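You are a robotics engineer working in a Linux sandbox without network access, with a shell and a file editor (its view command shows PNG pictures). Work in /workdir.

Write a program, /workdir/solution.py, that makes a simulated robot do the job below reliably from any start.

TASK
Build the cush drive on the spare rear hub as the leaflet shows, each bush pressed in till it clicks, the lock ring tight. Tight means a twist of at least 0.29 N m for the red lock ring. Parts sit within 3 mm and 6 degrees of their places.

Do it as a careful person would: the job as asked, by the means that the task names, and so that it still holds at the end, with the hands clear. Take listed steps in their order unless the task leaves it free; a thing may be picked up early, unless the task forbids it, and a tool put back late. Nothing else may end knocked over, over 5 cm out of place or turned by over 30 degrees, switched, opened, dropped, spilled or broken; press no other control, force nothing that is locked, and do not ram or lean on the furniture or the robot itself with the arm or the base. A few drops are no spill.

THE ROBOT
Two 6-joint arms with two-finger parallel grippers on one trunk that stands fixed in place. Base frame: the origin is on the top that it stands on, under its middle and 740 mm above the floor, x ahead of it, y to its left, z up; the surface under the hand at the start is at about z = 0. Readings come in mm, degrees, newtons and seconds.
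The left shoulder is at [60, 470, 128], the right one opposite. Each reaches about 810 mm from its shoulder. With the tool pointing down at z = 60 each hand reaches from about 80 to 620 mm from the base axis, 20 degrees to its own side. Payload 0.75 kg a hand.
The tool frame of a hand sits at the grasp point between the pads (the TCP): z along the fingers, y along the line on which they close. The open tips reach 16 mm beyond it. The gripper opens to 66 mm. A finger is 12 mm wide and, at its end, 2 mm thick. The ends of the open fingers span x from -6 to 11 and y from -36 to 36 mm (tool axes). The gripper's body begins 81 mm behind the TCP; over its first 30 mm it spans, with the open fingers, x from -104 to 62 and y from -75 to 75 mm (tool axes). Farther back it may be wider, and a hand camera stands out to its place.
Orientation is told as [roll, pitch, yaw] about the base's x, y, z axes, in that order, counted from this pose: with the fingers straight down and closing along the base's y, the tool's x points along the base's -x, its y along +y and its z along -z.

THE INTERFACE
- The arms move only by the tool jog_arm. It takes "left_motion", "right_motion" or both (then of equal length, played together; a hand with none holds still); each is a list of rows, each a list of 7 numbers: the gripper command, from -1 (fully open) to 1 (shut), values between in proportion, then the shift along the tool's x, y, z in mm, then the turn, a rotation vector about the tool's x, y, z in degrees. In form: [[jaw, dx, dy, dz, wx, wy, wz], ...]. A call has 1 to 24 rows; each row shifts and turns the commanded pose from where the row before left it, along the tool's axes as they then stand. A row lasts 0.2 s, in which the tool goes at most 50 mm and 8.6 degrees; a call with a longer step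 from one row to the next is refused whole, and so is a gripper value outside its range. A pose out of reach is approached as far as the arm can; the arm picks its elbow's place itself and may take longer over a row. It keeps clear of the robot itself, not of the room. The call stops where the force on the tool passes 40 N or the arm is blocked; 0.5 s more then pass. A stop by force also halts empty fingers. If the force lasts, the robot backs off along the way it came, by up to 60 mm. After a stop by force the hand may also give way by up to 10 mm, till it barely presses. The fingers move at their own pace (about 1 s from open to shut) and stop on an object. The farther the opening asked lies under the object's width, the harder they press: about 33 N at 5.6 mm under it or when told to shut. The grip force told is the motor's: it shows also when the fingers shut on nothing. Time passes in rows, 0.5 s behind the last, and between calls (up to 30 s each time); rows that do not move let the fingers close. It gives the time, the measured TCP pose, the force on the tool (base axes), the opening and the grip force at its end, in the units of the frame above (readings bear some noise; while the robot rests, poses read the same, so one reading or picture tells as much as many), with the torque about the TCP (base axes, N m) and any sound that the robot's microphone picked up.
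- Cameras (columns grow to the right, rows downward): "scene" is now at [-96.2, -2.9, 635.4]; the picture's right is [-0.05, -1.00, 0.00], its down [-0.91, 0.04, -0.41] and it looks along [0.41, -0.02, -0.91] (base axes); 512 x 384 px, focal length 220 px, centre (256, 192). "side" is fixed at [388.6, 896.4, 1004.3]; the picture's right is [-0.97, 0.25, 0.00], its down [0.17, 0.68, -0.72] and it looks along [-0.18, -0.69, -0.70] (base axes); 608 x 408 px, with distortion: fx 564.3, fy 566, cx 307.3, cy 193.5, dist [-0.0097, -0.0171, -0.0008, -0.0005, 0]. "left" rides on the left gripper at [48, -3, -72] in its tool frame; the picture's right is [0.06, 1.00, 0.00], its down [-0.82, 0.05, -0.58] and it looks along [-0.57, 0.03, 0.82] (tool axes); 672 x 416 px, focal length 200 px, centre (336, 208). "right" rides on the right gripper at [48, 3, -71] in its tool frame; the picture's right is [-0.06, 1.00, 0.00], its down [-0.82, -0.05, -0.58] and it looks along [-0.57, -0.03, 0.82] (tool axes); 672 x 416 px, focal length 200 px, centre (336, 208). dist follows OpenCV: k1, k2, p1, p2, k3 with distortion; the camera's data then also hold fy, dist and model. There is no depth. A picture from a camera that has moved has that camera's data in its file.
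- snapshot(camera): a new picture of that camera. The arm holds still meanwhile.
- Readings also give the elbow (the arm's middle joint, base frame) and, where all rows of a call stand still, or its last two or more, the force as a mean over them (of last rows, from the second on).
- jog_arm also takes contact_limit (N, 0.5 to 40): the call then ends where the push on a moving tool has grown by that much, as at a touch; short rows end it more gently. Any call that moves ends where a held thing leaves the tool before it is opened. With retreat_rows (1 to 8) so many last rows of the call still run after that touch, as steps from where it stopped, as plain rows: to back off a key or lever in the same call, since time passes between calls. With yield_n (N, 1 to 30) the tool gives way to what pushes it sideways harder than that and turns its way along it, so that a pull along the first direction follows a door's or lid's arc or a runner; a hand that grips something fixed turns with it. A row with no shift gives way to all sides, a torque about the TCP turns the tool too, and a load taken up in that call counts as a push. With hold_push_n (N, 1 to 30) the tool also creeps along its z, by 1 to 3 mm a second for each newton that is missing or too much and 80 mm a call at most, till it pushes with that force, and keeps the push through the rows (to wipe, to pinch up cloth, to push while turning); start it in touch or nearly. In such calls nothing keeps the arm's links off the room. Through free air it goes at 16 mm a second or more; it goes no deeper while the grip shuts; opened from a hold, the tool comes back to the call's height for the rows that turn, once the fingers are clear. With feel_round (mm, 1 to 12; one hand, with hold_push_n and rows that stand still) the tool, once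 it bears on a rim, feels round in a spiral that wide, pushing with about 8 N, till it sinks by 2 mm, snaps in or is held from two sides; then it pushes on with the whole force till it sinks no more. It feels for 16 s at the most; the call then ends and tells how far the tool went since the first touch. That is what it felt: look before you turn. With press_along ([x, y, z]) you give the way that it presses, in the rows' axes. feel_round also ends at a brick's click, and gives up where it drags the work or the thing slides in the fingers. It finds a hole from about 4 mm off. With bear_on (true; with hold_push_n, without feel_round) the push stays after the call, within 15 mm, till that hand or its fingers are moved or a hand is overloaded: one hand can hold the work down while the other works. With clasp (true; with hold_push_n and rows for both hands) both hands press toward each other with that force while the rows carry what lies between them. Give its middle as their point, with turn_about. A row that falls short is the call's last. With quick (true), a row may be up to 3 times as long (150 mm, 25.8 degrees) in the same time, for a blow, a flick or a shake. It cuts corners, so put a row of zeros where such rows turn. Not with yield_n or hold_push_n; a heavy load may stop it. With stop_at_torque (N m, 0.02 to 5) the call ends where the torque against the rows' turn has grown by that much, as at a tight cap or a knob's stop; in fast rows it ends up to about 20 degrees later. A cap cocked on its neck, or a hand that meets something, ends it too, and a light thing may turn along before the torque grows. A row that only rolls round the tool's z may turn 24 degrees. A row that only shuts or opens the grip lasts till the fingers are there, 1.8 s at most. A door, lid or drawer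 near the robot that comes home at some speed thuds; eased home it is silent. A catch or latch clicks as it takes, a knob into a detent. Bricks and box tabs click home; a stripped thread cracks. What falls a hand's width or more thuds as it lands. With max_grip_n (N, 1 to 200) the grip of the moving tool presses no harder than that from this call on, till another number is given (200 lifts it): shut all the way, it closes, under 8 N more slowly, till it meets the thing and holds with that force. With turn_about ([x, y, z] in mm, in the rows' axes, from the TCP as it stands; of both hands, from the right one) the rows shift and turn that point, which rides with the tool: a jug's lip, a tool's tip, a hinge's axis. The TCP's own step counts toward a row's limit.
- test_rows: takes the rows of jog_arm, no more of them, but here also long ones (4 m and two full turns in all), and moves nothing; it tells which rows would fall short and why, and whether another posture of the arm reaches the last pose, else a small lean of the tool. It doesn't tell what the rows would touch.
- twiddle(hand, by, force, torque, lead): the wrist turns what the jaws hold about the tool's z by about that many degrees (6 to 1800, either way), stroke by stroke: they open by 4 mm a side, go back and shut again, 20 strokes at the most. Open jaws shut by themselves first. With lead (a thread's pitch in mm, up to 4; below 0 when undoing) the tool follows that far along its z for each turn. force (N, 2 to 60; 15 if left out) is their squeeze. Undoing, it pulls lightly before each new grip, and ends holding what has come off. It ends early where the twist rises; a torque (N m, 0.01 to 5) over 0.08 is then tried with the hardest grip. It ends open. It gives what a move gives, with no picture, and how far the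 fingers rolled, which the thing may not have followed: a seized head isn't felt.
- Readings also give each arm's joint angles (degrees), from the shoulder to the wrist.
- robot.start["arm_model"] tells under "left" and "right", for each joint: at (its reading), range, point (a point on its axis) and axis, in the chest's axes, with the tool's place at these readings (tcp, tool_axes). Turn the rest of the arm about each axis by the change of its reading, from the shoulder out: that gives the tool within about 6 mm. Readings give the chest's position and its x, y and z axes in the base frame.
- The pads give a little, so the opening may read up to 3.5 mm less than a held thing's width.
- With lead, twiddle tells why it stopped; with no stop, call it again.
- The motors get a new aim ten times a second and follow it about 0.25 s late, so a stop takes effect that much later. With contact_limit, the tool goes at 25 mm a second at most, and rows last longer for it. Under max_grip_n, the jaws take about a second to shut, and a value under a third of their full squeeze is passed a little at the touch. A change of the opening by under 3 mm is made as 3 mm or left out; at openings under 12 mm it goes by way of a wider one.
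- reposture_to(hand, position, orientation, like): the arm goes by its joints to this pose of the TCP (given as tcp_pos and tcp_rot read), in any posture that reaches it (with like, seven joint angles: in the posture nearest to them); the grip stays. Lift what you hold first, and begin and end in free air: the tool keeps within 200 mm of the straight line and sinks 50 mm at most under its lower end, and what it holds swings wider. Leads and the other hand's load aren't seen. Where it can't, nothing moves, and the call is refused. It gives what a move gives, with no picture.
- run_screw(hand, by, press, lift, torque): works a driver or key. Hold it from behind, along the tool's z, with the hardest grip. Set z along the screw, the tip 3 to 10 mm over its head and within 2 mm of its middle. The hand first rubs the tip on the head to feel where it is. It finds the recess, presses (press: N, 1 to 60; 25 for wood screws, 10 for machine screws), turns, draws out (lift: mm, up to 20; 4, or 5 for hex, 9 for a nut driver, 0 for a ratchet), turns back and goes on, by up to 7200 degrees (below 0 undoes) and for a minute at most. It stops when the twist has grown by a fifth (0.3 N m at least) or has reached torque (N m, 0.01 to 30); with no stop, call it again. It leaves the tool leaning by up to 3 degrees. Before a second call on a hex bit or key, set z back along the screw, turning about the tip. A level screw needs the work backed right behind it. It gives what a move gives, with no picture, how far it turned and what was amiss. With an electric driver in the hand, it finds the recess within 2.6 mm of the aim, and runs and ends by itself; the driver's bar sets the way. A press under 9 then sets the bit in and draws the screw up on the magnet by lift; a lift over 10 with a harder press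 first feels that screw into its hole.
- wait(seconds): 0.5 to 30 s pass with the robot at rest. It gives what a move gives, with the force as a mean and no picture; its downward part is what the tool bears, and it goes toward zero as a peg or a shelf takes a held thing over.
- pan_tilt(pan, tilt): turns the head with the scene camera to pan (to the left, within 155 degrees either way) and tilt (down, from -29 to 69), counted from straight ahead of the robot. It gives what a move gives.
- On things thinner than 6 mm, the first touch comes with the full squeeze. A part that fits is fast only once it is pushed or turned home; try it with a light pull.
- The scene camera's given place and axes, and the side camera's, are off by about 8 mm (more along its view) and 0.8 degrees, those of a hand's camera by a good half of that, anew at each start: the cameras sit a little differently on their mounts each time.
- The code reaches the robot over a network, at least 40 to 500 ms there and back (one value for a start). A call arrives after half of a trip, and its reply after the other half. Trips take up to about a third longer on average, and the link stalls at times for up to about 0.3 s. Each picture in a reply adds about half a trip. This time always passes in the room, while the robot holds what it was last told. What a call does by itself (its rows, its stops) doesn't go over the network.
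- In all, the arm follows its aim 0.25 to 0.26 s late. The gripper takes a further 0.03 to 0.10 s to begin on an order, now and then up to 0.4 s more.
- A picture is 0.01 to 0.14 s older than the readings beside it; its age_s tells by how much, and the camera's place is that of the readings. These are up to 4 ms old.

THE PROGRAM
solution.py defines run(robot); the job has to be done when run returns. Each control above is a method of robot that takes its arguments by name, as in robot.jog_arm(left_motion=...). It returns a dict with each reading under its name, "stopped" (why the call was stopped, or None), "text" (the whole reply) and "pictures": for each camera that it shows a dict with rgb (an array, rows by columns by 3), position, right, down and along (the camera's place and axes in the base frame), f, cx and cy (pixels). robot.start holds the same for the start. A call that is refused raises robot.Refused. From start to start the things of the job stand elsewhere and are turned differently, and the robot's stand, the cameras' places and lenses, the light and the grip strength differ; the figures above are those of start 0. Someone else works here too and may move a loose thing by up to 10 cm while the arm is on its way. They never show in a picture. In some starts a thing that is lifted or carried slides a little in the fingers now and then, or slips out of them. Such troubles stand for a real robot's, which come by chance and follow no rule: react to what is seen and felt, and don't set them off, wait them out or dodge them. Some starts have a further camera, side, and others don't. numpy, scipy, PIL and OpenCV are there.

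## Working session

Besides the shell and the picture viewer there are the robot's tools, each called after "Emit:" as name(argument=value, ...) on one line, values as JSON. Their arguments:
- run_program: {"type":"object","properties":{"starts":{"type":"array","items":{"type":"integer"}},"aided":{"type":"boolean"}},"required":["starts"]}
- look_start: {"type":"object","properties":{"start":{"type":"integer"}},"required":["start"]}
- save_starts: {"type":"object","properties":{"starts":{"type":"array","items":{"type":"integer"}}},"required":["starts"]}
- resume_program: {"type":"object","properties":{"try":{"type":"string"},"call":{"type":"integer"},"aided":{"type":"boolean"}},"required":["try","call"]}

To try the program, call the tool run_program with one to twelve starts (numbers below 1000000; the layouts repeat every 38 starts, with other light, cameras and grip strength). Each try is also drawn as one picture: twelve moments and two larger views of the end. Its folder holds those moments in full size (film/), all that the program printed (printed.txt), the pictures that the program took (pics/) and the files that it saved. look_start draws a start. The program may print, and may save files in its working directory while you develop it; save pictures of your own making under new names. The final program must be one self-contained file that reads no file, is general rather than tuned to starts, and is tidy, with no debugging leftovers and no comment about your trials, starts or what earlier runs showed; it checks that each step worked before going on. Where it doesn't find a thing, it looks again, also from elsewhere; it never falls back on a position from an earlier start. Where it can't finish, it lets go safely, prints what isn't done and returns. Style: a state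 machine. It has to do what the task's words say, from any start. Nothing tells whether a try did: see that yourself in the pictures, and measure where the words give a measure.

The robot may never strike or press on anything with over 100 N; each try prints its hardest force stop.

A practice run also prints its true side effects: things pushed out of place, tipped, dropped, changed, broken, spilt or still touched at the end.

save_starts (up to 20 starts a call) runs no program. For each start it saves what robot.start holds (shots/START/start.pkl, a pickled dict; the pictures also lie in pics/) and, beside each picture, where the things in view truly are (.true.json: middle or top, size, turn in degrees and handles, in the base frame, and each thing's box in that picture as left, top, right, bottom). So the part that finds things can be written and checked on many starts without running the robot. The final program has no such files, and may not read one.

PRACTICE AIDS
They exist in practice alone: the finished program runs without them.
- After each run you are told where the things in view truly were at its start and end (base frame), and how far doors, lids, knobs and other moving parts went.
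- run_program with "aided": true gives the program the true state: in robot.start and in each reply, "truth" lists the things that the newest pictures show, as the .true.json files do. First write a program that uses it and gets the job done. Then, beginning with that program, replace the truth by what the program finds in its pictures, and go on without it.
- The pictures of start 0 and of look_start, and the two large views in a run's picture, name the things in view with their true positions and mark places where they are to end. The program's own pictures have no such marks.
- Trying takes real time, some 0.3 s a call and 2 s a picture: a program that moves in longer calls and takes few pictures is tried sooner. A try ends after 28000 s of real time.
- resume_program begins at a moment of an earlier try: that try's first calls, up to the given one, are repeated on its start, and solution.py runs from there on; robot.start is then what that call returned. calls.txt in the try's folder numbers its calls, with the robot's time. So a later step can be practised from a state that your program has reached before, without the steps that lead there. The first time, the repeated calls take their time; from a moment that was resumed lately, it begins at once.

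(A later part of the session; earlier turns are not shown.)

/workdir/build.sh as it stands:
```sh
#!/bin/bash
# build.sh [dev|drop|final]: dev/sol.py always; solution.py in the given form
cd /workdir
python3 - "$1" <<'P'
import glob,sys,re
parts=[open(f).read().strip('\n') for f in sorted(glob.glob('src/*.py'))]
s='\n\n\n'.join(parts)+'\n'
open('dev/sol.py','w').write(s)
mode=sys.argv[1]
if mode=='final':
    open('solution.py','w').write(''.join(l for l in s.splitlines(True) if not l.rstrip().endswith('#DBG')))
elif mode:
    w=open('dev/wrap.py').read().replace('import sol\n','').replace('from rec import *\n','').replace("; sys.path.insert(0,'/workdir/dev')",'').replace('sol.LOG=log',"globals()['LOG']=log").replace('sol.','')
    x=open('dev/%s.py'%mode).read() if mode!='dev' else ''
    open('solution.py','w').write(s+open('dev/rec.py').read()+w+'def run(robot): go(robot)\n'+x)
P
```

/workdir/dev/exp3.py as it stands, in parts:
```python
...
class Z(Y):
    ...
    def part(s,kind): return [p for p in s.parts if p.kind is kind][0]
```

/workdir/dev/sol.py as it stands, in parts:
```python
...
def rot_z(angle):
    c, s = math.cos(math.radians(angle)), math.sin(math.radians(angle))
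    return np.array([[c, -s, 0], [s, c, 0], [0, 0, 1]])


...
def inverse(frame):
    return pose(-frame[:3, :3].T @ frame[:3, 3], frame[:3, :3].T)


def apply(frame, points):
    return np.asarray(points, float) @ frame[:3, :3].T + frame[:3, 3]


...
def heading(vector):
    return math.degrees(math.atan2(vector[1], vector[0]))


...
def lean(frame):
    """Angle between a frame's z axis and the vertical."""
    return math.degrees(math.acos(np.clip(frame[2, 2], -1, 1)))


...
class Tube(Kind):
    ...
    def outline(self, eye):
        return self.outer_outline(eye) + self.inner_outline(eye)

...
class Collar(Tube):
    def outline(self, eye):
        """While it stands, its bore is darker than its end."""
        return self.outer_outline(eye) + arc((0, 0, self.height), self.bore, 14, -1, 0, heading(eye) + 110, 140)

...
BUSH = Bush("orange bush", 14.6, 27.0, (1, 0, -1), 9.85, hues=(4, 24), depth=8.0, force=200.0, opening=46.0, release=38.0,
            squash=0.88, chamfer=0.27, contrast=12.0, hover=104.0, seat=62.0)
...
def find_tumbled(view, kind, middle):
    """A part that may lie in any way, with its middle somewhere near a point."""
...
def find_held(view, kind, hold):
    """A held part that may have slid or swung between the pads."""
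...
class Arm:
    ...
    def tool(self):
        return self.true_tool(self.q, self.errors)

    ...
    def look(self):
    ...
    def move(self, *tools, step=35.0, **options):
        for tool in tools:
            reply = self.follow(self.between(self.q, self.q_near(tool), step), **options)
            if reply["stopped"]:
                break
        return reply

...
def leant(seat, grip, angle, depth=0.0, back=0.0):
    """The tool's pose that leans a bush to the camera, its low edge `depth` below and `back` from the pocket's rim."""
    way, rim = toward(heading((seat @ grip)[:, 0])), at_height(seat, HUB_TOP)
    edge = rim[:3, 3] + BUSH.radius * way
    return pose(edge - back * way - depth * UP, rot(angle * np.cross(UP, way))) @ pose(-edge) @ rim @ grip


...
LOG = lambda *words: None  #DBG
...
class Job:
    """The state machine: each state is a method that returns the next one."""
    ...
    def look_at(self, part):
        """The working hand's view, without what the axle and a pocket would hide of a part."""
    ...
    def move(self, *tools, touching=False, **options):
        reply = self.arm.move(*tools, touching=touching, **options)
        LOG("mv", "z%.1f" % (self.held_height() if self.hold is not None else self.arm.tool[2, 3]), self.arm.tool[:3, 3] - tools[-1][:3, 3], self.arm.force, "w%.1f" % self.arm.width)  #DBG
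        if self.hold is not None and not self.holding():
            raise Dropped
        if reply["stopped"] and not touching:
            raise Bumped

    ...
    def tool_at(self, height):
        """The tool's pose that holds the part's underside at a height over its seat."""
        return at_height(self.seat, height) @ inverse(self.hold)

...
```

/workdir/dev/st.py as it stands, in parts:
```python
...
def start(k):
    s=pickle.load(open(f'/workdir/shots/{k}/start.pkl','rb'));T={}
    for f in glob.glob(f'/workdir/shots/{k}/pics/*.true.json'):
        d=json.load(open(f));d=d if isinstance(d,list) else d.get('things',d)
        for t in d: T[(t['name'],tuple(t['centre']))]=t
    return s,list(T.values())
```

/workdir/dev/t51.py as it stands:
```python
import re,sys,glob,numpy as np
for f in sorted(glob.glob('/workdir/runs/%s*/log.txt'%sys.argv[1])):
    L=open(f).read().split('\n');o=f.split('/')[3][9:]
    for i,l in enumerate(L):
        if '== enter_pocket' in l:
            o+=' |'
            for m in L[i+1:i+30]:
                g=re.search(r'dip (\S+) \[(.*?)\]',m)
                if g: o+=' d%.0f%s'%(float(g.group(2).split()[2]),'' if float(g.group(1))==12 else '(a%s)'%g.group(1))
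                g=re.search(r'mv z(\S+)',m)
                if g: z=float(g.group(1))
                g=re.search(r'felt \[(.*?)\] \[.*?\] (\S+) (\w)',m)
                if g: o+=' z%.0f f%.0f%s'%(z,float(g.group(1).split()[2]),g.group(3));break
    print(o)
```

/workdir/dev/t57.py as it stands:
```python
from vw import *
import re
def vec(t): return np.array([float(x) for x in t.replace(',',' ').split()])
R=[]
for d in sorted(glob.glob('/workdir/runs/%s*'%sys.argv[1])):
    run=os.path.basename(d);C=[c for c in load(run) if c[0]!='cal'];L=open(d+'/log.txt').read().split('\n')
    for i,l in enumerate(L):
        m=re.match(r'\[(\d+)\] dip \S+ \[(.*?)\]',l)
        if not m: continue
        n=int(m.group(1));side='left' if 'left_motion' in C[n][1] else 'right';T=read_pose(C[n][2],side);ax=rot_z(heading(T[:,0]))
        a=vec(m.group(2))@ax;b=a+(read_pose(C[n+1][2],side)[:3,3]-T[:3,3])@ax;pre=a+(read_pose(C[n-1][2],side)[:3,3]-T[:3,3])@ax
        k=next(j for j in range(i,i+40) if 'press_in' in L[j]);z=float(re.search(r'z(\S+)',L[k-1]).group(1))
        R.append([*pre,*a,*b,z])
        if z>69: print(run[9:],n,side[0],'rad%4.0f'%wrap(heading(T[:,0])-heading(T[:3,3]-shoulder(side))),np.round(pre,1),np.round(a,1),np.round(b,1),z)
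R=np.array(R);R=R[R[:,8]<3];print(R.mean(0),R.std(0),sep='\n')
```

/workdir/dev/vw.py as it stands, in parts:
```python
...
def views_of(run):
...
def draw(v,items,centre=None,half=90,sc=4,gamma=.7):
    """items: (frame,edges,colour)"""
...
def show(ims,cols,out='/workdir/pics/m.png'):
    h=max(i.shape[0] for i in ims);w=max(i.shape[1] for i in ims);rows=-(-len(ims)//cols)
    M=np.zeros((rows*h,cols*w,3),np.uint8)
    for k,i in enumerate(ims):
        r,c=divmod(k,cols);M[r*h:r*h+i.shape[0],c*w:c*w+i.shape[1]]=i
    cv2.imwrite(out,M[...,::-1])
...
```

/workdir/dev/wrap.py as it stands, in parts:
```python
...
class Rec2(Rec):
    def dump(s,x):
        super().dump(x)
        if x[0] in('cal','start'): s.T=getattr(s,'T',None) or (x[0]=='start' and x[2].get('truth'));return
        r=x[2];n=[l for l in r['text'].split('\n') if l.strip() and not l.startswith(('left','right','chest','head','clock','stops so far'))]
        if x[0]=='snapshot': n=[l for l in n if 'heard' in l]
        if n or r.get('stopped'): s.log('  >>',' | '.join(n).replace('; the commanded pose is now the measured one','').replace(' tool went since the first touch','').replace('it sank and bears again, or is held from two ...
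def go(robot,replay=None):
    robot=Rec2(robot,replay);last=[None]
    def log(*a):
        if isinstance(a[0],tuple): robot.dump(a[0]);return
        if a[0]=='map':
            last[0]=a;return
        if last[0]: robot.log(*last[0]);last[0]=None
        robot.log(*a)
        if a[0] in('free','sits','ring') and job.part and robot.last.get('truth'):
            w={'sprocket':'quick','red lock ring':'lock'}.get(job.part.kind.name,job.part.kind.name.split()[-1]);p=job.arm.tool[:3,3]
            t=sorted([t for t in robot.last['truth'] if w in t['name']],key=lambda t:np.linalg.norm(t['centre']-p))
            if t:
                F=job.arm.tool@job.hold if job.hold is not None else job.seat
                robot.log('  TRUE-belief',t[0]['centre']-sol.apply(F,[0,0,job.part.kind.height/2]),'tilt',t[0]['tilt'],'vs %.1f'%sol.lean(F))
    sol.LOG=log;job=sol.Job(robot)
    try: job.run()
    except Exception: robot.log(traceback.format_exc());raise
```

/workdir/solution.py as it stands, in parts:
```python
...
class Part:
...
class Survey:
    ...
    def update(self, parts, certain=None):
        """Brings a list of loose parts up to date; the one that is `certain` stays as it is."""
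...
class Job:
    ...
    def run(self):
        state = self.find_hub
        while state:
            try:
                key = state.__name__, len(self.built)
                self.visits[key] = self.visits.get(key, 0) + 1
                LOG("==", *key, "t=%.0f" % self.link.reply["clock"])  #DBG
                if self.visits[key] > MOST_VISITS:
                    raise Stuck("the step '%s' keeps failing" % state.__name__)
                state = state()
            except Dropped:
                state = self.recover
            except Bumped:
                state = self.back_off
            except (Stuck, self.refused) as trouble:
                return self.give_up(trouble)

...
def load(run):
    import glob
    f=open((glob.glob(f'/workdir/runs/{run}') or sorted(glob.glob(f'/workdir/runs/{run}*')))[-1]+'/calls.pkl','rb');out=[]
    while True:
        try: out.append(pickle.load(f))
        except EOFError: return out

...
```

Emit:
run_program(starts=[12,13,14,15,9,11], aided=true)

```text
start 12: the program ran to its end; ended at 883 s after 672 calls; force stops 0; side effects: none; picture: runs/036_start12/film.png
truly, at the start (base frame, mm): blue inner spacer middle [213.0, 242.0, 6.0], turned -18.0 degrees; five-pin drive flange middle [342.0, 247.0, 24.0], turned 135.0 degrees; quick-change sprocket middle [359.0, -166.0, 23.0], turned -83.0 degrees; black axle collar middle [46.0, -251.0, 10.0], turned 147.0 degrees; orange cush bush middle [401.0, 106.0, 14.0], turned 95.0 degrees; orange cush bush middle [188.0, -102.0, 14.0], turned 54.0 degrees; orange cush bush middle [274.0, 130.0, 14.0], turned -49.0 degrees; orange cush bush middle [146.0, 95.0, 14.0], turned 133.0 degrees; orange cush bush middle [136.0, 28.0, 14.0], turned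 113.0 degrees; red lock ring middle [241.0, -340.0, 7.0], turned 58.0 degrees; black sprocket rest middle [359.0, -166.0, 10.0], turned -93.0 degrees; cush drive leaflet middle [625.0, 50.0, 133.0], turned -97.0 degrees
truly, at the end (base frame, mm): blue inner spacer middle [281.0, 5.0, 84.0], turned -123.0 degrees; five-pin drive flange middle [285.0, 5.0, 97.0], turned -93.0 degrees; quick-change sprocket middle [280.0, 5.0, 101.0], turned -93.0 degrees; black axle collar middle [281.0, 6.0, 130.0], turned 6.0 degrees; orange cush bush middle [296.0, 48.0, 76.0], turned -149.0 degrees; orange cush bush middle [242.0, -21.0, 76.0], turned 68.0 degrees; orange cush bush middle [244.0, 33.0, 76.0], turned -167.0 degrees; orange cush bush middle [293.0, -39.0, 76.0], turned 155.0 degrees; orange cush bush middle [326.0, 4.0, 76.0], turned 11.0 degrees; red lock ring middle [280.0, 5.0, 111.0], turned 96.0 degrees; steel drip pan middle [459.0, -481.0, 10.0], turned -92.0 degrees; awning hub grease tin middle [513.0, -488.0, 34.0], turned -92.0 degrees; steel drip pan middle [492.0, 478.0, 10.0], turned -92.0 degrees; black sprocket rest middle [359.0, -166.0, 10.0], turned -93.0 degrees; awning contact spray can middle [633.0, -487.0, 107.0], turned -92.0 degrees; awning chain lube can middle [667.0, 472.0, 107.0], turned -92.0 degrees
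The cush drive is built.

start 13: the program ran to its end; ended at 467 s after 313 calls; force stops 0; side effects: none; picture: runs/036_start13/film.png
truly, at the start (base frame, mm): blue inner spacer middle [166.0, 330.0, 6.0], turned 36.0 degrees; five-pin drive flange middle [379.0, 214.0, 24.0], turned 24.0 degrees; quick-change sprocket middle [333.0, -177.0, 23.0], turned -91.0 degrees; black axle collar middle [152.0, -80.0, 10.0], turned -129.0 degrees; orange cush bush middle [409.0, 330.0, 14.0], turned 12.0 degrees; orange cush bush middle [147.0, 16.0, 14.0], turned 177.0 degrees; orange cush bush middle [154.0, 199.0, 14.0], turned 157.0 degrees; orange cush bush middle [238.0, 200.0, 14.0], turned 70.0 degrees; orange cush bush middle [414.0, 77.0, 14.0], turned 135.0 degrees; red lock ring middle [301.0, -303.0, 7.0], turned 12.0 degrees; steel drip pan middle [447.0, 509.0, 10.0], turned -87.0 degrees; steel drip pan middle [492.0, -449.0, 10.0], turned -87.0 degrees; awning hub grease tin middle [547.0, -452.0, 34.0], turned -87.0 degrees; awning chain lube can middle [622.0, 518.0, 107.0], turned -87.0 degrees; awning contact spray can middle [667.0, -441.0, 107.0], turned -87.0 degrees; black sprocket rest middle [333.0, -177.0, 10.0], turned -101.0 degrees
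truly, at the end (base frame, mm): blue inner spacer middle [166.0, 330.0, 6.0], turned 36.0 degrees; five-pin drive flange middle [379.0, 214.0, 24.0], turned 24.0 degrees; quick-change sprocket middle [333.0, -177.0, 23.0], turned -91.0 degrees; black axle collar middle [152.0, -80.0, 10.0], turned -129.0 degrees; orange cush bush middle [236.0, 46.0, 76.0], turned -6.0 degrees; orange cush bush middle [289.0, -23.0, 85.0], turned -108.0 degrees; orange cush bush middle [239.0, -8.0, 76.0], turned -65.0 degrees; orange cush bush middle [287.0, 65.0, 76.0], turned 155.0 degrees; orange cush bush middle [321.0, 23.0, 76.0], turned 18.0 degrees; red lock ring middle [301.0, -303.0, 7.0], turned 12.0 degrees; steel drip pan middle [447.0, 509.0, 10.0], turned -87.0 degrees; steel drip pan middle [492.0, -449.0, 10.0], turned -87.0 degrees; awning hub grease tin middle [547.0, -452.0, 34.0], turned -87.0 degrees; black sprocket rest middle [333.0, -177.0, 10.0], turned -101.0 degrees; awning chain lube can middle [622.0, 518.0, 107.0], turned -87.0 degrees; awning contact spray can middle [667.0, -441.0, 107.0], turned -87.0 degrees
Stopped: the orange bush cannot be gripped where it lies. Not done: orange bush, blue spacer, drive flange, sprocket, red lock ring, black collar, tightening the lock ring.

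start 14: the program ran to its end; ended at 267 s after 165 calls; force stops 0; side effects: none; picture: runs/036_start14/film.png
truly, at the start (base frame, mm): blue inner spacer middle [108.0, -41.0, 6.0], turned 60.0 degrees; five-pin drive flange middle [347.0, 159.0, 24.0], turned -166.0 degrees; quick-change sprocket middle [318.0, -316.0, 23.0], turned -68.0 degrees; black axle collar middle [16.0, -279.0, 10.0], turned -112.0 degrees; orange cush bush middle [131.0, -154.0, 14.0], turned 98.0 degrees; orange cush bush middle [419.0, -56.0, 14.0], turned -7.0 degrees; orange cush bush middle [187.0, 98.0, 14.0], turned -61.0 degrees; orange cush bush middle [186.0, 218.0, 14.0], turned -128.0 degrees; orange cush bush middle [396.0, 3.0, 14.0], turned 157.0 degrees; red lock ring middle [188.0, -325.0, 7.0], turned -174.0 degrees; awning chain lube can middle [599.0, 426.0, 107.0], turned -88.0 degrees; steel drip pan middle [424.0, 422.0, 10.0], turned -88.0 degrees; black sprocket rest middle [318.0, -316.0, 10.0], turned -78.0 degrees; cush drive leaflet middle [591.0, -55.0, 133.0], turned -86.0 degrees
truly, at the end (base frame, mm): blue inner spacer middle [108.0, -41.0, 6.0], turned 60.0 degrees; five-pin drive flange middle [347.0, 159.0, 24.0], turned -166.0 degrees; quick-change sprocket middle [318.0, -316.0, 23.0], turned -68.0 degrees; black axle collar middle [16.0, -279.0, 10.0], turned -112.0 degrees; orange cush bush middle [206.0, -92.0, 76.0], turned 60.0 degrees; orange cush bush middle [419.0, -56.0, 14.0], turned -7.0 degrees; orange cush bush middle [204.0, -37.0, 82.0], turned -27.0 degrees; orange cush bush middle [255.0, -20.0, 76.0], turned -174.0 degrees; orange cush bush middle [396.0, 3.0, 14.0], turned 157.0 degrees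; red lock ring middle [188.0, -325.0, 7.0], turned -174.0 degrees; black sprocket rest middle [318.0, -316.0, 10.0], turned -78.0 degrees; steel drip pan middle [424.0, 422.0, 10.0], turned -88.0 degrees; steel drip pan middle [451.0, -538.0, 10.0], turned -88.0 degrees; awning hub grease tin middle [506.0, -542.0, 34.0], turned -88.0 degrees; awning chain lube can middle [599.0, 426.0, 107.0], turned -88.0 degrees; awning contact spray can middle [626.0, -533.0, 107.0], turned -88.0 degrees
Stopped: the orange bush cannot be gripped where it lies. Not done: orange bush, orange bush, orange bush, blue spacer, drive flange, sprocket, red lock ring, black collar, tightening the lock ring.

start 15: the program ran to its end; ended at 334 s after 253 calls; force stops 0; side effects: none; picture: runs/036_start15/film.png
truly, at the start (base frame, mm): blue inner spacer middle [103.0, 281.0, 6.0], turned -14.0 degrees; five-pin drive flange middle [355.0, 186.0, 24.0], turned -62.0 degrees; quick-change sprocket middle [353.0, -194.0, 23.0], turned -90.0 degrees; black axle collar middle [87.0, -106.0, 10.0], turned 63.0 degrees; orange cush bush middle [184.0, 221.0, 14.0], turned 54.0 degrees; orange cush bush middle [96.0, 78.0, 14.0], turned -154.0 degrees; orange cush bush middle [14.0, 280.0, 14.0], turned -141.0 degrees; orange cush bush middle [390.0, 31.0, 14.0], turned -17.0 degrees; orange cush bush middle [245.0, 350.0, 14.0], turned -143.0 degrees; red lock ring middle [79.0, -261.0, 7.0], turned -25.0 degrees; steel drip pan middle [457.0, -434.0, 10.0], turned -89.0 degrees; awning hub grease tin middle [512.0, -438.0, 34.0], turned -89.0 degrees; steel drip pan middle [433.0, 526.0, 10.0], turned -89.0 degrees; awning contact spray can middle [632.0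, -430.0, 107.0], turned -89.0 degrees; awning chain lube can middle [608.0, 530.0, 107.0], turned -89.0 degrees; black sprocket rest middle [353.0, -194.0, 10.0], turned -100.0 degrees
truly, at the end (base frame, mm): blue inner spacer middle [103.0, 281.0, 6.0], turned -14.0 degrees; five-pin drive flange middle [355.0, 187.0, 24.0], turned -61.0 degrees; quick-change sprocket middle [353.0, -194.0, 23.0], turned -90.0 degrees; black axle collar middle [87.0, -106.0, 10.0], turned 63.0 degrees; orange cush bush middle [214.0, 13.0, 76.0], turned 149.0 degrees; orange cush bush middle [266.0, -2.0, 76.0], turned 106.0 degrees; orange cush bush middle [263.0, 85.0, 76.0], turned -138.0 degrees; orange cush bush middle [369.0, 126.0, 14.0], turned 67.0 degrees; orange cush bush middle [212.0, 67.0, 76.0], turned -147.0 degrees; red lock ring middle [79.0, -261.0, 7.0], turned -25.0 degrees; steel drip pan middle [457.0, -434.0, 10.0], turned -89.0 degrees; steel drip pan middle [433.0, 526.0, 10.0], turned -89.0 degrees; awning hub grease tin middle [512.0, -438.0, 34.0], turned -89.0 degrees; black sprocket rest middle [353.0, -194.0, 10.0], turned -100.0 degrees; awning chain lube can middle [608.0, 530.0, 107.0], turned -89.0 degrees; awning contact spray can middle [632.0, -430.0, 107.0], turned -89.0 degrees
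Stopped: the orange bush cannot be gripped where it lies. Not done: orange bush, blue spacer, drive flange, sprocket, red lock ring, black collar, tightening the lock ring.

start 9: the program ran to its end; ended at 363 s after 243 calls; force stops 0; side effects: none; picture: runs/036_start9/film.png
truly, at the start (base frame, mm): blue inner spacer middle [101.0, 190.0, 6.0], turned 64.0 degrees; five-pin drive flange middle [282.0, 307.0, 24.0], turned 73.0 degrees; quick-change sprocket middle [318.0, -259.0, 23.0], turned -98.0 degrees; black axle collar middle [410.0, -118.0, 10.0], turned -127.0 degrees; orange cush bush middle [118.0, 41.0, 14.0], turned -163.0 degrees; orange cush bush middle [416.0, 102.0, 14.0], turned -141.0 degrees; orange cush bush middle [468.0, 207.0, 14.0], turned 62.0 degrees; orange cush bush middle [427.0, -14.0, 14.0], turned 53.0 degrees; orange cush bush middle [162.0, 119.0, 14.0], turned 47.0 degrees; red lock ring middle [167.0, -140.0, 7.0], turned -18.0 degrees; black sprocket rest middle [318.0, -259.0, 10.0], turned -108.0 degrees; cush drive leaflet middle [618.0, 1.0, 133.0], turned -94.0 degrees
truly, at the end (base frame, mm): blue inner spacer middle [101.0, 190.0, 6.0], turned 64.0 degrees; five-pin drive flange middle [282.0, 307.0, 24.0], turned 73.0 degrees; quick-change sprocket middle [318.0, -259.0, 23.0], turned -98.0 degrees; black axle collar middle [410.0, -118.0, 10.0], turned -127.0 degrees; orange cush bush middle [118.0, 41.0, 14.0], turned -163.0 degrees; orange cush bush middle [416.0, 102.0, 14.0], turned -141.0 degrees; orange cush bush middle [242.0, 23.0, 76.0], turned 96.0 degrees; orange cush bush middle [427.0, -14.0, 14.0], turned 53.0 degrees; orange cush bush middle [410.0, 369.0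, 14.0], turned 78.0 degrees; red lock ring middle [167.0, -140.0, 7.0], turned -18.0 degrees; black sprocket rest middle [318.0, -259.0, 10.0], turned -108.0 degrees; steel drip pan middle [425.0, -504.0, 10.0], turned -95.0 degrees; awning hub grease tin middle [479.0, -514.0, 34.0], turned -95.0 degrees; steel drip pan middle [516.0, 452.0, 10.0], turned -95.0 degrees; awning contact spray can middle [599.0, -520.0, 107.0], turned -95.0 degrees; awning chain lube can middle [690.0, 435.0, 107.0], turned -95.0 degrees
Stopped: the orange bush cannot be gripped where it lies. Not done: orange bush, orange bush, orange bush, orange bush, blue spacer, drive flange, sprocket, red lock ring, black collar, tightening the lock ring.

start 11: the program ran to its end; ended at 599 s after 471 calls; force stops 0; side effects: none; picture: runs/036_start11/film.png
truly, at the start (base frame, mm): blue inner spacer middle [407.0, 99.0, 6.0], turned -73.0 degrees; five-pin drive flange middle [408.0, 247.0, 24.0], turned 1.0 degrees; quick-change sprocket middle [364.0, -235.0, 23.0], turned -96.0 degrees; black axle collar middle [81.0, -76.0, 10.0], turned 134.0 degrees; orange cush bush middle [126.0, 38.0, 14.0], turned -163.0 degrees; orange cush bush middle [464.0, 145.0, 14.0], turned 71.0 degrees; orange cush bush middle [124.0, 128.0, 14.0], turned 139.0 degrees; orange cush bush middle [-31.0, 172.0, 14.0], turned 126.0 degrees; orange cush bush middle [466.0, -28.0, 14.0], turned 130.0 degrees; red lock ring middle [174.0, -192.0, 7.0], turned -127.0 degrees; black sprocket rest middle [364.0, -235.0, 10.0], turned -106.0 degrees; cush drive leaflet middle [610.0, 42.0, 133.0], turned -91.0 degrees
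truly, at the end (base frame, mm): blue inner spacer middle [407.0, 99.0, 6.0], turned -73.0 degrees; five-pin drive flange middle [408.0, 247.0, 24.0], turned 1.0 degrees; quick-change sprocket middle [364.0, -235.0, 23.0], turned -96.0 degrees; black axle collar middle [81.0, -76.0, 10.0], turned 134.0 degrees; orange cush bush middle [272.0, -11.0, 76.0], turned 154.0 degrees; orange cush bush middle [272.0, 76.0, 76.0], turned 118.0 degrees; orange cush bush middle [220.0, 6.0, 76.0], turned -16.0 degrees; orange cush bush middle [221.0, 60.0, 76.0], turned 61.0 degrees; orange cush bush middle [326.0, -118.0, 14.0], turned 22.0 degrees; red lock ring middle [174.0, -192.0, 7.0], turned -127.0 degrees; steel drip pan middle [450.0, -448.0, 10.0], turned -90.0 degrees; steel drip pan middle [456.0, 511.0, 10.0], turned -90.0 degrees; awning hub grease tin middle [505.0, -454.0, 34.0], turned -90.0 degrees; black sprocket rest middle [364.0, -235.0, 10.0], turned -106.0 degrees; awning contact spray can middle [625.0, -449.0, 107.0], turned -90.0 degrees; awning chain lube can middle [631.0, 511.0, 107.0], turned -90.0 degrees
Stopped: the orange bush cannot be gripped where it lies. Not done: orange bush, blue spacer, drive flange, sprocket, red lock ring, black collar, tightening the lock ring.
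```

```bash
cd /workdir && ./ev 036; python3 dev/t51.py 036
```

```text
9 snaps 1 press 1 lower 0 twist z turn 0 thud[80] INJECT@81 recove0@81 search0@84 INJECT@145 recove1@145 search1@148 examin1@233 aside@[240] 
11 snaps 4 press 3 lower 0 twist z turn 0 INJECT@86 recove0@86 search0@89 examin0@97 aside@[101] examin0@157 aside@[161] take_b1@241 SLID@242 thud[306] INJECT@307 recove2@307 search2@310 examin2@318 aside@[322] INJECT@452 recove4@452 search4@455 examin4@464 aside@[468] 
12 snaps 5 press 2 lower 5 twist 0.16 0.49 0.61 z 102.94 turn 1089 INJECT@103 recove1@103 search1@106 SLID@122 INJECT@169 recove2@169 search2@172 examin2@180 aside@[184] thud[291] INJECT@292 recove4@292 search4@295 INJECT@409 recove7@409 search7@412 thud[462] INJECT@463 recove8@463 search8@466 examin8@551 aside@[555] 
13 snaps 4 press 2 lower 0 twist z turn 0 INJECT@103 recove1@103 search1@106 examin1@114 aside@[118] thud[191] INJECT@192 recove2@192 search2@195 examin4@306 aside@[310] 
14 snaps 2 press 0 lower 0 twist z turn 0 examin2@155 aside@[162] 
15 snaps 4 press 0 lower 0 twist z turn 0 thud[164] INJECT@166 recove3@166 search3@169 examin3@177 aside@[181] INJECT@246 recove4@246 search4@249 aside@[253] 
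11 | d-6 z71 f5F | d-5 z68 f-1T | d-4 z75 f8F | d-5 z66 f0F | d-4 z67 f-1F | d-5 z66 f0F
12 | d-4 z66 f-1T | d-5 z69 f-2F | d-5 z64 f-1T | d-5 z66 f2F | d-6 z67 f-1T
13 | d-5 z64 f-1T | d-4 z66 f-1F | d-5 z66 f-1T | d-4 z72 f1F | d-5 z72 f7F
14 | d-6 z64 f-1T | d-5 z67 f-0T | d-5 z74 f5F
15 | d-7 z65 f-1T | d-5 z65 f-1T | d-6 z67 f-2T | d-4 z64 f-1T
9 | d-5 z65 f0F
```

```bash
cd /workdir; ./lg 036_start13 | tail -34 | cut -c1-140; echo; ./lg 036_start14 | tail -32 | cut -c1-140; echo; ./lg 036_start11 | grep -B15 -A3 "== take_back" | cut -c1-140; cd dev; python3 t57.py 036
```

```text
[284] mv z35.3 [0.59 -0.43 0.22] [-0.2 0.6 2.6] w46.1
[285] grip w 24.5 [0.5 -0.63 -1.99] [0.7 -3.5 1.1]
[286] mv z25.8 [-0.77 -1.11 0.7] [1.7 -0.2 -4.6] w24.5
[287] held [0. -0.02 0.39] [0. -0.96 0.] share 0.96 79
[287] free [-0.13 -0.02 0.82] [-0.01 -0.71 0.11] share 0.99 81
[287] TRUE-belief [2.37 -0.05 0.71] tilt 0 vs 0.2
[287] == carry 4 t=413
[287] seat [289.05 -21.2 62.] cost 8.4
[292] mv z106.9 [-0.48 0.74 2.92] [6.6 11.8 2.3] w24.5
[293] held [0.35 0.05 0.4] [-0.08 1.16 -0.01] share 0.93 76
[293] free [0.19 0.04 0.79] [-0.09 1.36 -0.01] share 0.93 76
[293] TRUE-belief [2.31 -0.67 0.59] tilt 0 vs 0.5
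[293] == enter_pocket 4 t=425
[294] mv z94.3 [1.3 -1.19 0.28] [4.8 10. 0.6] w24.5
[295] mv z83.3 [0.48 0.75 -1.72] [0.6 1.3 2.1] w25.7
[296] mv z75.2 [-0.01 -0.19 0.18] [2.5 1.7 9.2] w28.1
[296] dip 12.0 [-0.22 1.8 -4.82] [2.5 1.7 9.2] 28.1
[297] mv z72.9 [0.22 0.87 0.8] [6.2 13.5 -1.7] w27.9
[298] mv z72.2 [0.56 -0.81 2.62] [-5.6 -11.7 4.6] w27.7
[299] mv z72.0 [1.23 -3.69 6.02] [-6.6 -17.2 5.8] w27.4
[299] == press_in 4 t=432
[300] >> the right: [-1.9, 1.8, -3.4]
[301] felt [0.18 -3.04 6.57] [6.6 -3.7 -4.5] 26.8 False
[304] mv z133.3 [-8.28 1.46 1.35] [-0.1 0.3 -4.7] w38.0
[304] == inspect 4 t=454
[305] mv z144.4 [0.31 0.24 1.11] [-0.2 -0.3 -4.4] w65.9
[306] sits orange bush [-1.64 -0.24 1.34] lean 0.3 share 0.24 22
[306] TRUE-belief [-0.05 -1.8 9.5] tilt 12 vs 0.0
[306] == examine 4 t=456
[309] mv z149.8 [-0.42 0.32 -0.29] [5.9 12.5 0.9] w65.9
[310] tumbled [291.69 -7.3 68.93] lean 70 share 0.60 18
[310] map spr(331,-178) rin(305,-303) spa(160,328) fla(378,212) col(151,-77) bus(292,-7)
[310] plan orange bush [291.69 -7.3 68.93] aside cost inf None
[313] mv z248.3 [-1.36 -1.91 -1.75] [0.9 0.8 -4.5] w65.9

[139] held [-0.42 -0.06 0.35] [-0.05 -0.1 0.] share 0.98 80
[139] free [-0.59 -0.06 0.81] [-0.03 0.09 -0.] share 0.98 80
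[139] TRUE-belief [3.22 0.15 0.96] tilt 0 vs 0.2
[139] == carry 2 t=215
[139] seat [201.24 -37.85 62.] cost 5.8
[142] mv z104.6 [0.16 -2.02 0.61] [-4.8 12.7 -4.6] w24.3
[143] held [0.42 -0.07 -0.09] [0.15 0.89 -0.01] share 0.95 78
[143] free [0.46 -0.09 -0.24] [0.16 0.82 0.06] share 0.96 79
[143] TRUE-belief [4.57 0.83 0.89] tilt 0 vs 0.1
[143] == enter_pocket 2 t=220
[144] mv z96.7 [-0.62 -1.09 2.64] [2.7 -11.5 0.6] w24.3
[145] mv z85.8 [-0.06 0.26 0.76] [3.2 -10.4 0.9] w26.1
[146] mv z75.2 [-0.99 -0.49 0.17] [-0.2 -2.5 5.9] w27.9
[146] dip 12.0 [0.33 -1.99 -4.83] [-0.2 -2.5 5.9] 27.9
[147] mv z72.9 [-0.83 -0.85 0.87] [2.9 -13.2 0.4] w27.6
[148] mv z71.8 [-2.39 0.23 2.26] [-4.4 11. 1.2] w27.3
[149] mv z73.6 [-3.55 1.16 7.58] [-6.3 18.2 7.8] w27.3
[149] == press_in 2 t=229
[150] >> the left: [2.9, -1.2, -6.5] | stopped in row 3 (left hand): sank
[150] felt [-1.12 0.27 5.09] [0.6 -4.4 2.4] 26.7 False
[153] mv z140.2 [-1.15 0.96 7.76] [0.2 -1.1 -4.6] w37.8
[153] == inspect 2 t=244
[154] mv z150.9 [0.13 0.14 0.7] [-1.1 0.2 -4.] w65.7
[155] sits orange bush [-0.83 1.42 6.9] lean 1.6 share 0.75 69
[155] TRUE-belief [2.76 0.85 6.5] tilt 6 vs 0.0
[155] == examine 2 t=245
[158] mv z250.2 [-1.09 0.59 0.25] [4.8 -0.7 4.3] w65.7
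[161] mv z180.5 [0.37 3.25 0.36] [3. 12.2 1.7] w65.7
[162] tumbled [188.48 -28.18 71.55] lean 103 share 0.65 13
[162] map spr(316,-313) rin(185,-321) bus(414,-55) bus(392,4) spa(105,-42) fla(343,163) col(19,-276) bus(188,-28)
[162] plan orange bush [188.48 -28.18 71.55] aside cost inf None
[165] mv z248.8 [-0.07 -0.27 -1.18] [1.2 -0.3 -4.] w65.7

[233] held [0.43 -0.06 0.32] [0.37 1.61 -0.] share 0.96 80
[233] free [0.4 -0.06 0.5] [0.41 1.75 -0.01] share 0.96 80
[233] TRUE-belief [0.69 2.18 -0.11] tilt 1 vs 0.3
[233] == enter_pocket 1 t=285
[234] mv z93.1 [-0.47 1.36 -0.93] [5.5 -10.2 -0.2] w25.2
[235] mv z84.7 [-0.85 0.89 -0.33] [1. -1.7 3.5] w26.8
[236] mv z76.3 [0.13 0.13 1.26] [0.2 0. 6.5] w28.8
[236] dip 12.0 [-0.5 -1.77 -3.74] [0.2 0. 6.5] 28.8
[237] mv z75.0 [0.02 -2.45 2.98] [-1.7 2.5 11.1] w28.6
[238] mv z74.2 [1.41 0.55 4.62] [-6. 14.9 6.6] w28.6
[239] mv z75.4 [1.37 1.87 9.42] [-5.9 15.3 11.2] w28.6
[239] == press_in 1 t=291
[240] >> the left: [0.9, 3.3, -5.2] | stopped in row 3 (left hand): sank
[240] felt [2.53 6.51 8.27] [-1.2 2.6 3.2] 28.4 False
[241] mv z115.4 [0.77 -0.56 1.42] [0. 1.2 -4.3] w28.4
[241] == take_back 1 t=305
[242] held [-4.66 -1.12 -0.7] [0.18 -13.2 0.1] share 0.32 29
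[242] free [-4.19 -0.09 -3.18] [0.07 -14.71 0.29] share 0.84 69
[242] TRUE-belief [0.32 -1.12 3.08] tilt 23 vs 0.3
11 148 l rad-166 [-3.2 -0.3  8.2] [-1.6 -0.3 -5.7] [ 0.9  0.3 -6.5] 71.4
11 236 l rad 129 [-1.4  0.8  4.7] [-1.8 -0.2 -3.7] [-0.2 -0.7 -5.1] 75.4
12 130 l rad 129 [-1.2  0.1  3.4] [-2.7  0.5 -5.4] [-0.8  0.7 -9.3] 69.2
13 249 l rad  79 [-1.8 -0.4  4.7] [-2.2 -0.5 -4.3] [-0.4  0.2 -6.7] 72.2
13 296 r rad-145 [-2.6  0.6  3.3] [-1.8  0.  -4.8] [ 1.1  0.2 -7.2] 72.0
14 146 l rad-153 [-1.7 -0.3  5.8] [-1.7  1.1 -4.8] [ 1.9  1.2 -7.1] 73.6
[-1.92 -0.05  4.63 -1.91  0.03 -4.97 -0.14  0.22 -6.78 67.32]
[0.6  0.9  1.38 0.49 0.65 0.7  0.78 0.58 1.22 3.19]
```

```bash
cd /workdir/dev && export OMP_NUM_THREADS=1 && python3 - <<'E'
s=open('wrap.py').read()
s=s.replace('''def go(robot,replay=None):
    robot=Rec2(robot,replay);last=[None]
''','''def pack(job):
    P=list({id(p):p for p in job.loose+job.built+job.fixtures+job.mistaken+[job.part] if p}.values());ix=lambda p:[id(x) for x in P].index(id(p))
    d={k:v for k,v in vars(job).items() if k in('hub','leaflet','head_error','tight','turned','grip','hold','seat','seats','aside','visits')}
    return dict(d=d,P=[(p.kind.name,p.frame) for p in P],L={k:[ix(p) for p in getattr(job,k)] for k in('loose','built','fixtures','mistaken')},part=job.part and [ix(job.part)],
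        arm=job.arm and job.arm.side,arms={s:{k:v for k,v in vars(a).items() if k!='link'} for s,a in job.arms.items()},reply={k:v for k,v in job.link.reply.items() if k!='pictures'},clicked=job.link.clicked)
def unpack(job,run,n,name=None):
    f=open('/workdir/runs/%s/states.pkl'%run,'rb');S=[]
    while f.peek(1): S.append(pickle.load(f))
    _,name,s=[x for x in S if x[0]==n and name in(None,x[1])][0]
    K={k.name:k for k in sol.ORDER+[sol.SPROCKET_REST]};P=[sol.Part(K[k],F) for k,F in s['P']]
    vars(job).update(s['d']);vars(job).update({k:[P[i] for i in v] for k,v in s['L'].items()})
    job.part=s['part'] and P[s['part'][0]];job.arm=s['arm'] and job.arms[s['arm']];job.link.reply=s['reply'];job.link.clicked=s['clicked']
    for k,a in job.arms.items(): vars(a).update(s['arms'][k])
    return name
def go(robot,replay=None,restore=None,then=None):
    robot=Rec2(robot,replay);last=[None];sf=open('states.pkl','wb')
    if restore:
        robot.start=pickle.load(open('/workdir/runs/%s/calls.pkl'%restore[0],'rb'))[2];robot.f.seek(0);robot.f.truncate();robot.dump(('start',{},robot.start));robot.last={}
''')
s=s.replace('''        robot.log(*a)
        if a[0] in(''','''        robot.log(*a)
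        if a[0]=='==': pickle.dump((robot.n,a[1],pack(job)),sf);sf.flush()
        if a[0] in(''')
s=s.replace('''    try: job.run()''','''    if restore:
        name=unpack(job,*restore);job.find_hub=getattr(job,then or name);robot.dump(('cal',{s:a.errors for s,a in job.arms.items()},job.hub))
    try: job.run()''')
s=s.replace("in('free','sits','ring')","in('free','sits','ring','tumbled','again')").replace("else job.seat\n","else job.seat if a[0] in('sits','ring') else job.part.frame\n")
open('wrap.py','w').write(s)
E
../build.sh drop; cat > mkstates.py <<'E'
import sys,os,glob,shutil
for run in sys.argv[1:]:
    os.makedirs('/tmp/rp',exist_ok=True);os.chdir('/tmp/rp');g={'__name__':'x'};exec(open('/workdir/solution.py').read(),g)
    class R: Refused=KeyError;start=g['load'](run)[0][2]
    try: g['go'](R(),(run,9999))
    except Exception as e: print(run,repr(e))
    shutil.copy('states.pkl','/workdir/runs/%s/'%run)
E
time python3 mkstates.py 036_start9 036_start11 036_start12 036_start13 036_start14 036_start15 | cut -c1-80
```

```text
Stopped: the orange bush cannot be gripped where it lies. Not done: orange bush,
Stopped: the orange bush cannot be gripped where it lies. Not done: orange bush,
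The cush drive is built.
Stopped: the orange bush cannot be gripped where it lies. Not done: orange bush,
Stopped: the orange bush cannot be gripped where it lies. Not done: orange bush,
Stopped: the orange bush cannot be gripped where it lies. Not done: orange bush,
real	1m29.120s
user	1m27.177s
sys	0m1.675s
```

```bash
cd /workdir/dev && cat > peck.py <<'E'
SETS={'A':[(12,-14,2),(12,-5,2),(12,5,2),(12,8,-2),(6,9,-2),(0,11,-1)],
'B':[(12,-14,2),(12,-5,2),(12,4.5,2),(11,4,-2),(6,5,-2),(2,8,-1),(0,11,-.5)],
'C':[(9,-14,1.7),(9,-5,1.7),(9,4.5,1.7),(8,5,-2),(4,7,-1.5),(0,11,-.5)],
'D':[(12,-14,2),(12,-5,2),(12,4.5,2),(11,3,-3),(7,3.5,-3),(5,8,-2),(0,11,-.5)]}
def trial(self):
    arm=self.arm;self.link.clicked=False;res={k:[] for k in SETS}
    for name in 'BCDA'*5:
        grip=inverse(self.hold);ax=rot_z(heading((self.seat@grip)[:,0]));o=[]
        for a,dep,b in SETS[name]:
            self.move(leant(self.seat,grip,a,dep,b),touching=dep>0,step=5 if dep>0 else 35)
            if dep>0: o.append(np.round((arm.tool[:3,3]-leant(self.seat,grip,a)[:3,3])@ax,1))
        LOG('try',name,*o,np.round(self.hold[:3,3],1));res[name].append(round(-o[-1][2]))
        if self.link.clicked: break
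        self.move(self.tool_at(104),touching=True);self.hold=find_held(arm.look(),BUSH,self.hold).frame
    LOG('RES',res)
Job.trial=trial
CASES=[('036_start13',293),('036_start14',143),('036_start11',233)]
def run(robot):
    c=min(CASES,key=lambda c:abs(float([l for l in open('/workdir/runs/%s/calls.txt'%c[0]) if l.startswith('%d '%c[1])][0].split()[1])-robot.start.get('clock',robot.wait(seconds=.5)['clock'])))
    go(robot,restore=c,then='trial')
E
../build.sh peck
```

```text
(no output)
```

Emit:
resume_program(try="036_start14", call=143)

```text
start 14: the program ran to its end; ended at 425 s after 173 calls; force stops 0; side effects: cd bush3 is still touched; picture: runs/037_start14/film.png
truly, at the start (base frame, mm): blue inner spacer middle [108.0, -41.0, 6.0], turned 60.0 degrees; five-pin drive flange middle [347.0, 159.0, 24.0], turned -166.0 degrees; quick-change sprocket middle [318.0, -316.0, 23.0], turned -68.0 degrees; black axle collar middle [16.0, -279.0, 10.0], turned -112.0 degrees; orange cush bush middle [131.0, -154.0, 14.0], turned 98.0 degrees; orange cush bush middle [419.0, -56.0, 14.0], turned -7.0 degrees; orange cush bush middle [187.0, 98.0, 14.0], turned -61.0 degrees; orange cush bush middle [186.0, 218.0, 14.0], turned -128.0 degrees; orange cush bush middle [396.0, 3.0, 14.0], turned 157.0 degrees; red lock ring middle [188.0, -325.0, 7.0], turned -174.0 degrees; awning chain lube can middle [599.0, 426.0, 107.0], turned -88.0 degrees; steel drip pan middle [424.0, 422.0, 10.0], turned -88.0 degrees; black sprocket rest middle [318.0, -316.0, 10.0], turned -78.0 degrees; cush drive leaflet middle [591.0, -55.0, 133.0], turned -86.0 degrees
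truly, at the end (base frame, mm): blue inner spacer middle [108.0, -41.0, 6.0], turned 60.0 degrees; five-pin drive flange middle [347.0, 159.0, 24.0], turned -166.0 degrees; quick-change sprocket middle [318.0, -316.0, 23.0], turned -68.0 degrees; black axle collar middle [16.0, -279.0, 10.0], turned -112.0 degrees; orange cush bush middle [206.0, -92.0, 76.0], turned 60.0 degrees; orange cush bush middle [419.0, -56.0, 14.0], turned -7.0 degrees; orange cush bush middle [207.0, -36.0, 123.0], turned -27.0 degrees; orange cush bush middle [255.0, -20.0, 76.0], turned -174.0 degrees; orange cush bush middle [396.0, 3.0, 14.0], turned 157.0 degrees; red lock ring middle [188.0, -325.0, 7.0], turned -174.0 degrees; black sprocket rest middle [318.0, -316.0, 10.0], turned -78.0 degrees; steel drip pan middle [451.0, -538.0, 10.0], turned -88.0 degrees; awning hub grease tin middle [506.0, -542.0, 34.0], turned -88.0 degrees; cush drive leaflet middle [591.0, -55.0, 133.0], turned -86.0 degrees; awning contact spray can middle [626.0, -533.0, 107.0], turned -88.0 degrees
```

Emit:
resume_program(try="036_start11", call=233)

```text
start 11: the program ran to its end; ended at 433 s after 173 calls; force stops 0; side effects: cd bush2 is still touched; picture: runs/038_start11/film.png
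truly, at the start (base frame, mm): blue inner spacer middle [407.0, 99.0, 6.0], turned -73.0 degrees; five-pin drive flange middle [408.0, 247.0, 24.0], turned 1.0 degrees; quick-change sprocket middle [364.0, -235.0, 23.0], turned -96.0 degrees; black axle collar middle [81.0, -76.0, 10.0], turned 134.0 degrees; orange cush bush middle [126.0, 38.0, 14.0], turned -163.0 degrees; orange cush bush middle [464.0, 145.0, 14.0], turned 71.0 degrees; orange cush bush middle [124.0, 128.0, 14.0], turned 139.0 degrees; orange cush bush middle [-31.0, 172.0, 14.0], turned 126.0 degrees; orange cush bush middle [466.0, -28.0, 14.0], turned 130.0 degrees; red lock ring middle [174.0, -192.0, 7.0], turned -127.0 degrees; black sprocket rest middle [364.0, -235.0, 10.0], turned -106.0 degrees; cush drive leaflet middle [610.0, 42.0, 133.0], turned -91.0 degrees
truly, at the end (base frame, mm): blue inner spacer middle [407.0, 99.0, 6.0], turned -73.0 degrees; five-pin drive flange middle [408.0, 247.0, 24.0], turned 1.0 degrees; quick-change sprocket middle [364.0, -235.0, 23.0], turned -96.0 degrees; black axle collar middle [81.0, -76.0, 10.0], turned 134.0 degrees; orange cush bush middle [126.0, 38.0, 14.0], turned -163.0 degrees; orange cush bush middle [269.0, 74.0, 106.0], turned 95.0 degrees; orange cush bush middle [124.0, 128.0, 14.0], turned 139.0 degrees; orange cush bush middle [221.0, 60.0, 76.0], turned 61.0 degrees; orange cush bush middle [466.0, -28.0, 14.0], turned 130.0 degrees; red lock ring middle [174.0, -192.0, 7.0], turned -127.0 degrees; steel drip pan middle [450.0, -448.0, 10.0], turned -90.0 degrees; awning hub grease tin middle [505.0, -454.0, 34.0], turned -90.0 degrees; black sprocket rest middle [364.0, -235.0, 10.0], turned -106.0 degrees; cush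 drive leaflet middle [610.0, 42.0, 133.0], turned -91.0 degrees; awning contact spray can middle [625.0, -449.0, 107.0], turned -90.0 degrees
```

```bash
cd /workdir && for r in 037_start14 038_start11; do ./lg $r | grep -E "RES|>>|Error" | cut -c1-190;  ./lg $r | grep try | grep -vE -- "-(9|1[0-9])\.[0-9]?\] \[[^]]*\]$" | head -7; done
```

```text
[170] RES {'A': [12, 12, 13, 13, 9], 'B': [12, 12, 11, 12, 13], 'C': [1, 12, 12, 12, 12], 'D': [1, 0, 12, 11, 12]}
[15] try C [-3.9 -0.4 -2.] [-1.4 0.2 -1.9] [0.2 0.8 -2.9] [0.5 1. -1.3] [0.9 0.1 35.]
[24] try D [-2.8 0.1 -3.3] [0.9 0. -3.1] [3.9 0.1 1.7] [1.5 -0.2 0.7] [-0.6 -0.7 -0.6] [0.5 1.1 34.]
[58] try D [-2.3 0.2 -3.2] [0.5 0.2 -4.3] [3.6 -0.4 1.] [2.7 -0.9 0.7] [0.8 -0.8 0.4] [3.2 0.5 34.]
[170] RES {'A': [12, 13, 12, -2, 0], 'B': [13, 8, 10, 13, 13], 'C': [12, 10, 12, 12, 11], 'D': [8, 12, 14, 12, 12]}
[24] try D [-2.4 0. -4.] [0.4 0.7 -4.1] [2.8 0.5 -2.5] [2.8 -0.2 -5.9] [3.1 -0.2 -7.5] [1.6 0.4 35.]
[41] try B [-0.9 0.4 -3.8] [1.4 -0.2 -5.2] [4.3 -0.4 -4.9] [4.2 -0.5 -6.8] [4.6 -0.4 -7.5] [-1.6 0.2 34.5]
[134] try A [-0.8 0.2 -2.9] [-0.3 0.3 -3.2] [1.8 -0.4 -0.7] [1.4 -0.6 1.5] [-6.8 0.1 31.]
[168] try A [-1.1 0. -2.7] [1.2 -0.3 -5.2] [2.5 -0.3 -3.1] [2.5 -0.2 -0.5] [-7.2 0.1 30.7]
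```

```bash
cd /workdir/dev && export OMP_NUM_THREADS=1 && cat > st2.py <<'E'
from vw import *
import wrap as W,sol
def job_at(run,n,name=None):
    class R: Refused=KeyError;start=pickle.load(open('/workdir/runs/%s/calls.pkl'%run,'rb'))[2]
    j=Job(R());W.unpack(j,run,n,name);return j
def states(run):
    f=open('/workdir/runs/%s/states.pkl'%run,'rb');S=[]
    while f.peek(1): S.append(pickle.load(f)[:2])
    return S
E
cat > t58.py <<'E'
from st2 import *
ims=[]
for d in sorted(sum([glob.glob('/workdir/runs/%s*'%a) for a in sys.argv[1:]],[])):
    run=os.path.basename(d);V,hub,C=views_of(run);S=states(run)
    for (n,name),(n2,_) in zip(S,S[1:]+[(9999,'')]):
        if name!='examine': continue
        j=job_at(run,n,name);kind=j.part.kind
        for m in [k for k in V if n<k<=n2][:3]:
            v=V[m];j.arm=j.arms[v.side];j.arm.look=lambda:v;v=j.look_at(j.part);t0=time.time()
            f=find_tumbled(v,kind,j.part.middle);w={'sprocket':'quick','red lock ring':'lock'}.get(kind.name,kind.name.split()[-1])
            t=min([t for t in v.truth or [] if w in t['name']],key=lambda t:np.linalg.norm(t['centre']-j.part.middle),default=None)
            print(run,m,w,'%.2f'%f.share,f.count,'lean %.0f'%lean(f.frame),t and (t['tilt'],np.round(t['centre']-Part(kind,f.frame).middle)),'%.1fs'%(time.time()-t0))
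            ims.append(draw(v,[(f.frame,kind.outline(apply(inverse(f.frame),v.eye)),(0,255,0))],j.part.middle,60,2))
show(ims,6)
E
python3 t58.py 036
```

```text
036_start11 101 bush 0.91 53 lean 88 (90, array([2., 2., 2.])) 0.9s
036_start11 161 bush 0.84 63 lean 6 (7, array([ 0.,  1., -1.])) 0.6s
036_start11 322 bush 0.90 52 lean 89 (90, array([2., 2., 1.])) 0.8s
036_start11 468 bush 0.83 48 lean 96 (90, array([2., 2., 1.])) 0.8s
036_start12 184 bush 0.90 52 lean 90 (90, array([-0.,  2.,  3.])) 0.8s
036_start12 555 lock 0.90 47 lean 89 (90, array([-2.,  2.,  2.])) 0.7s
036_start13 118 bush 0.83 48 lean 89 (90, array([ 2., -1.,  2.])) 0.8s
036_start13 310 bush 0.60 18 lean 70 (12, array([ 1., -3., 11.])) 0.8s
036_start14 162 bush 0.65 13 lean 103 (6, array([ 4., -3., 13.])) 0.7s
036_start15 181 bush 0.91 53 lean 89 (90, array([-5.,  1.,  2.])) 0.7s
036_start9 240 bush 0.93 54 lean 90 (90, array([-9.,  1.,  2.])) 0.8s
```

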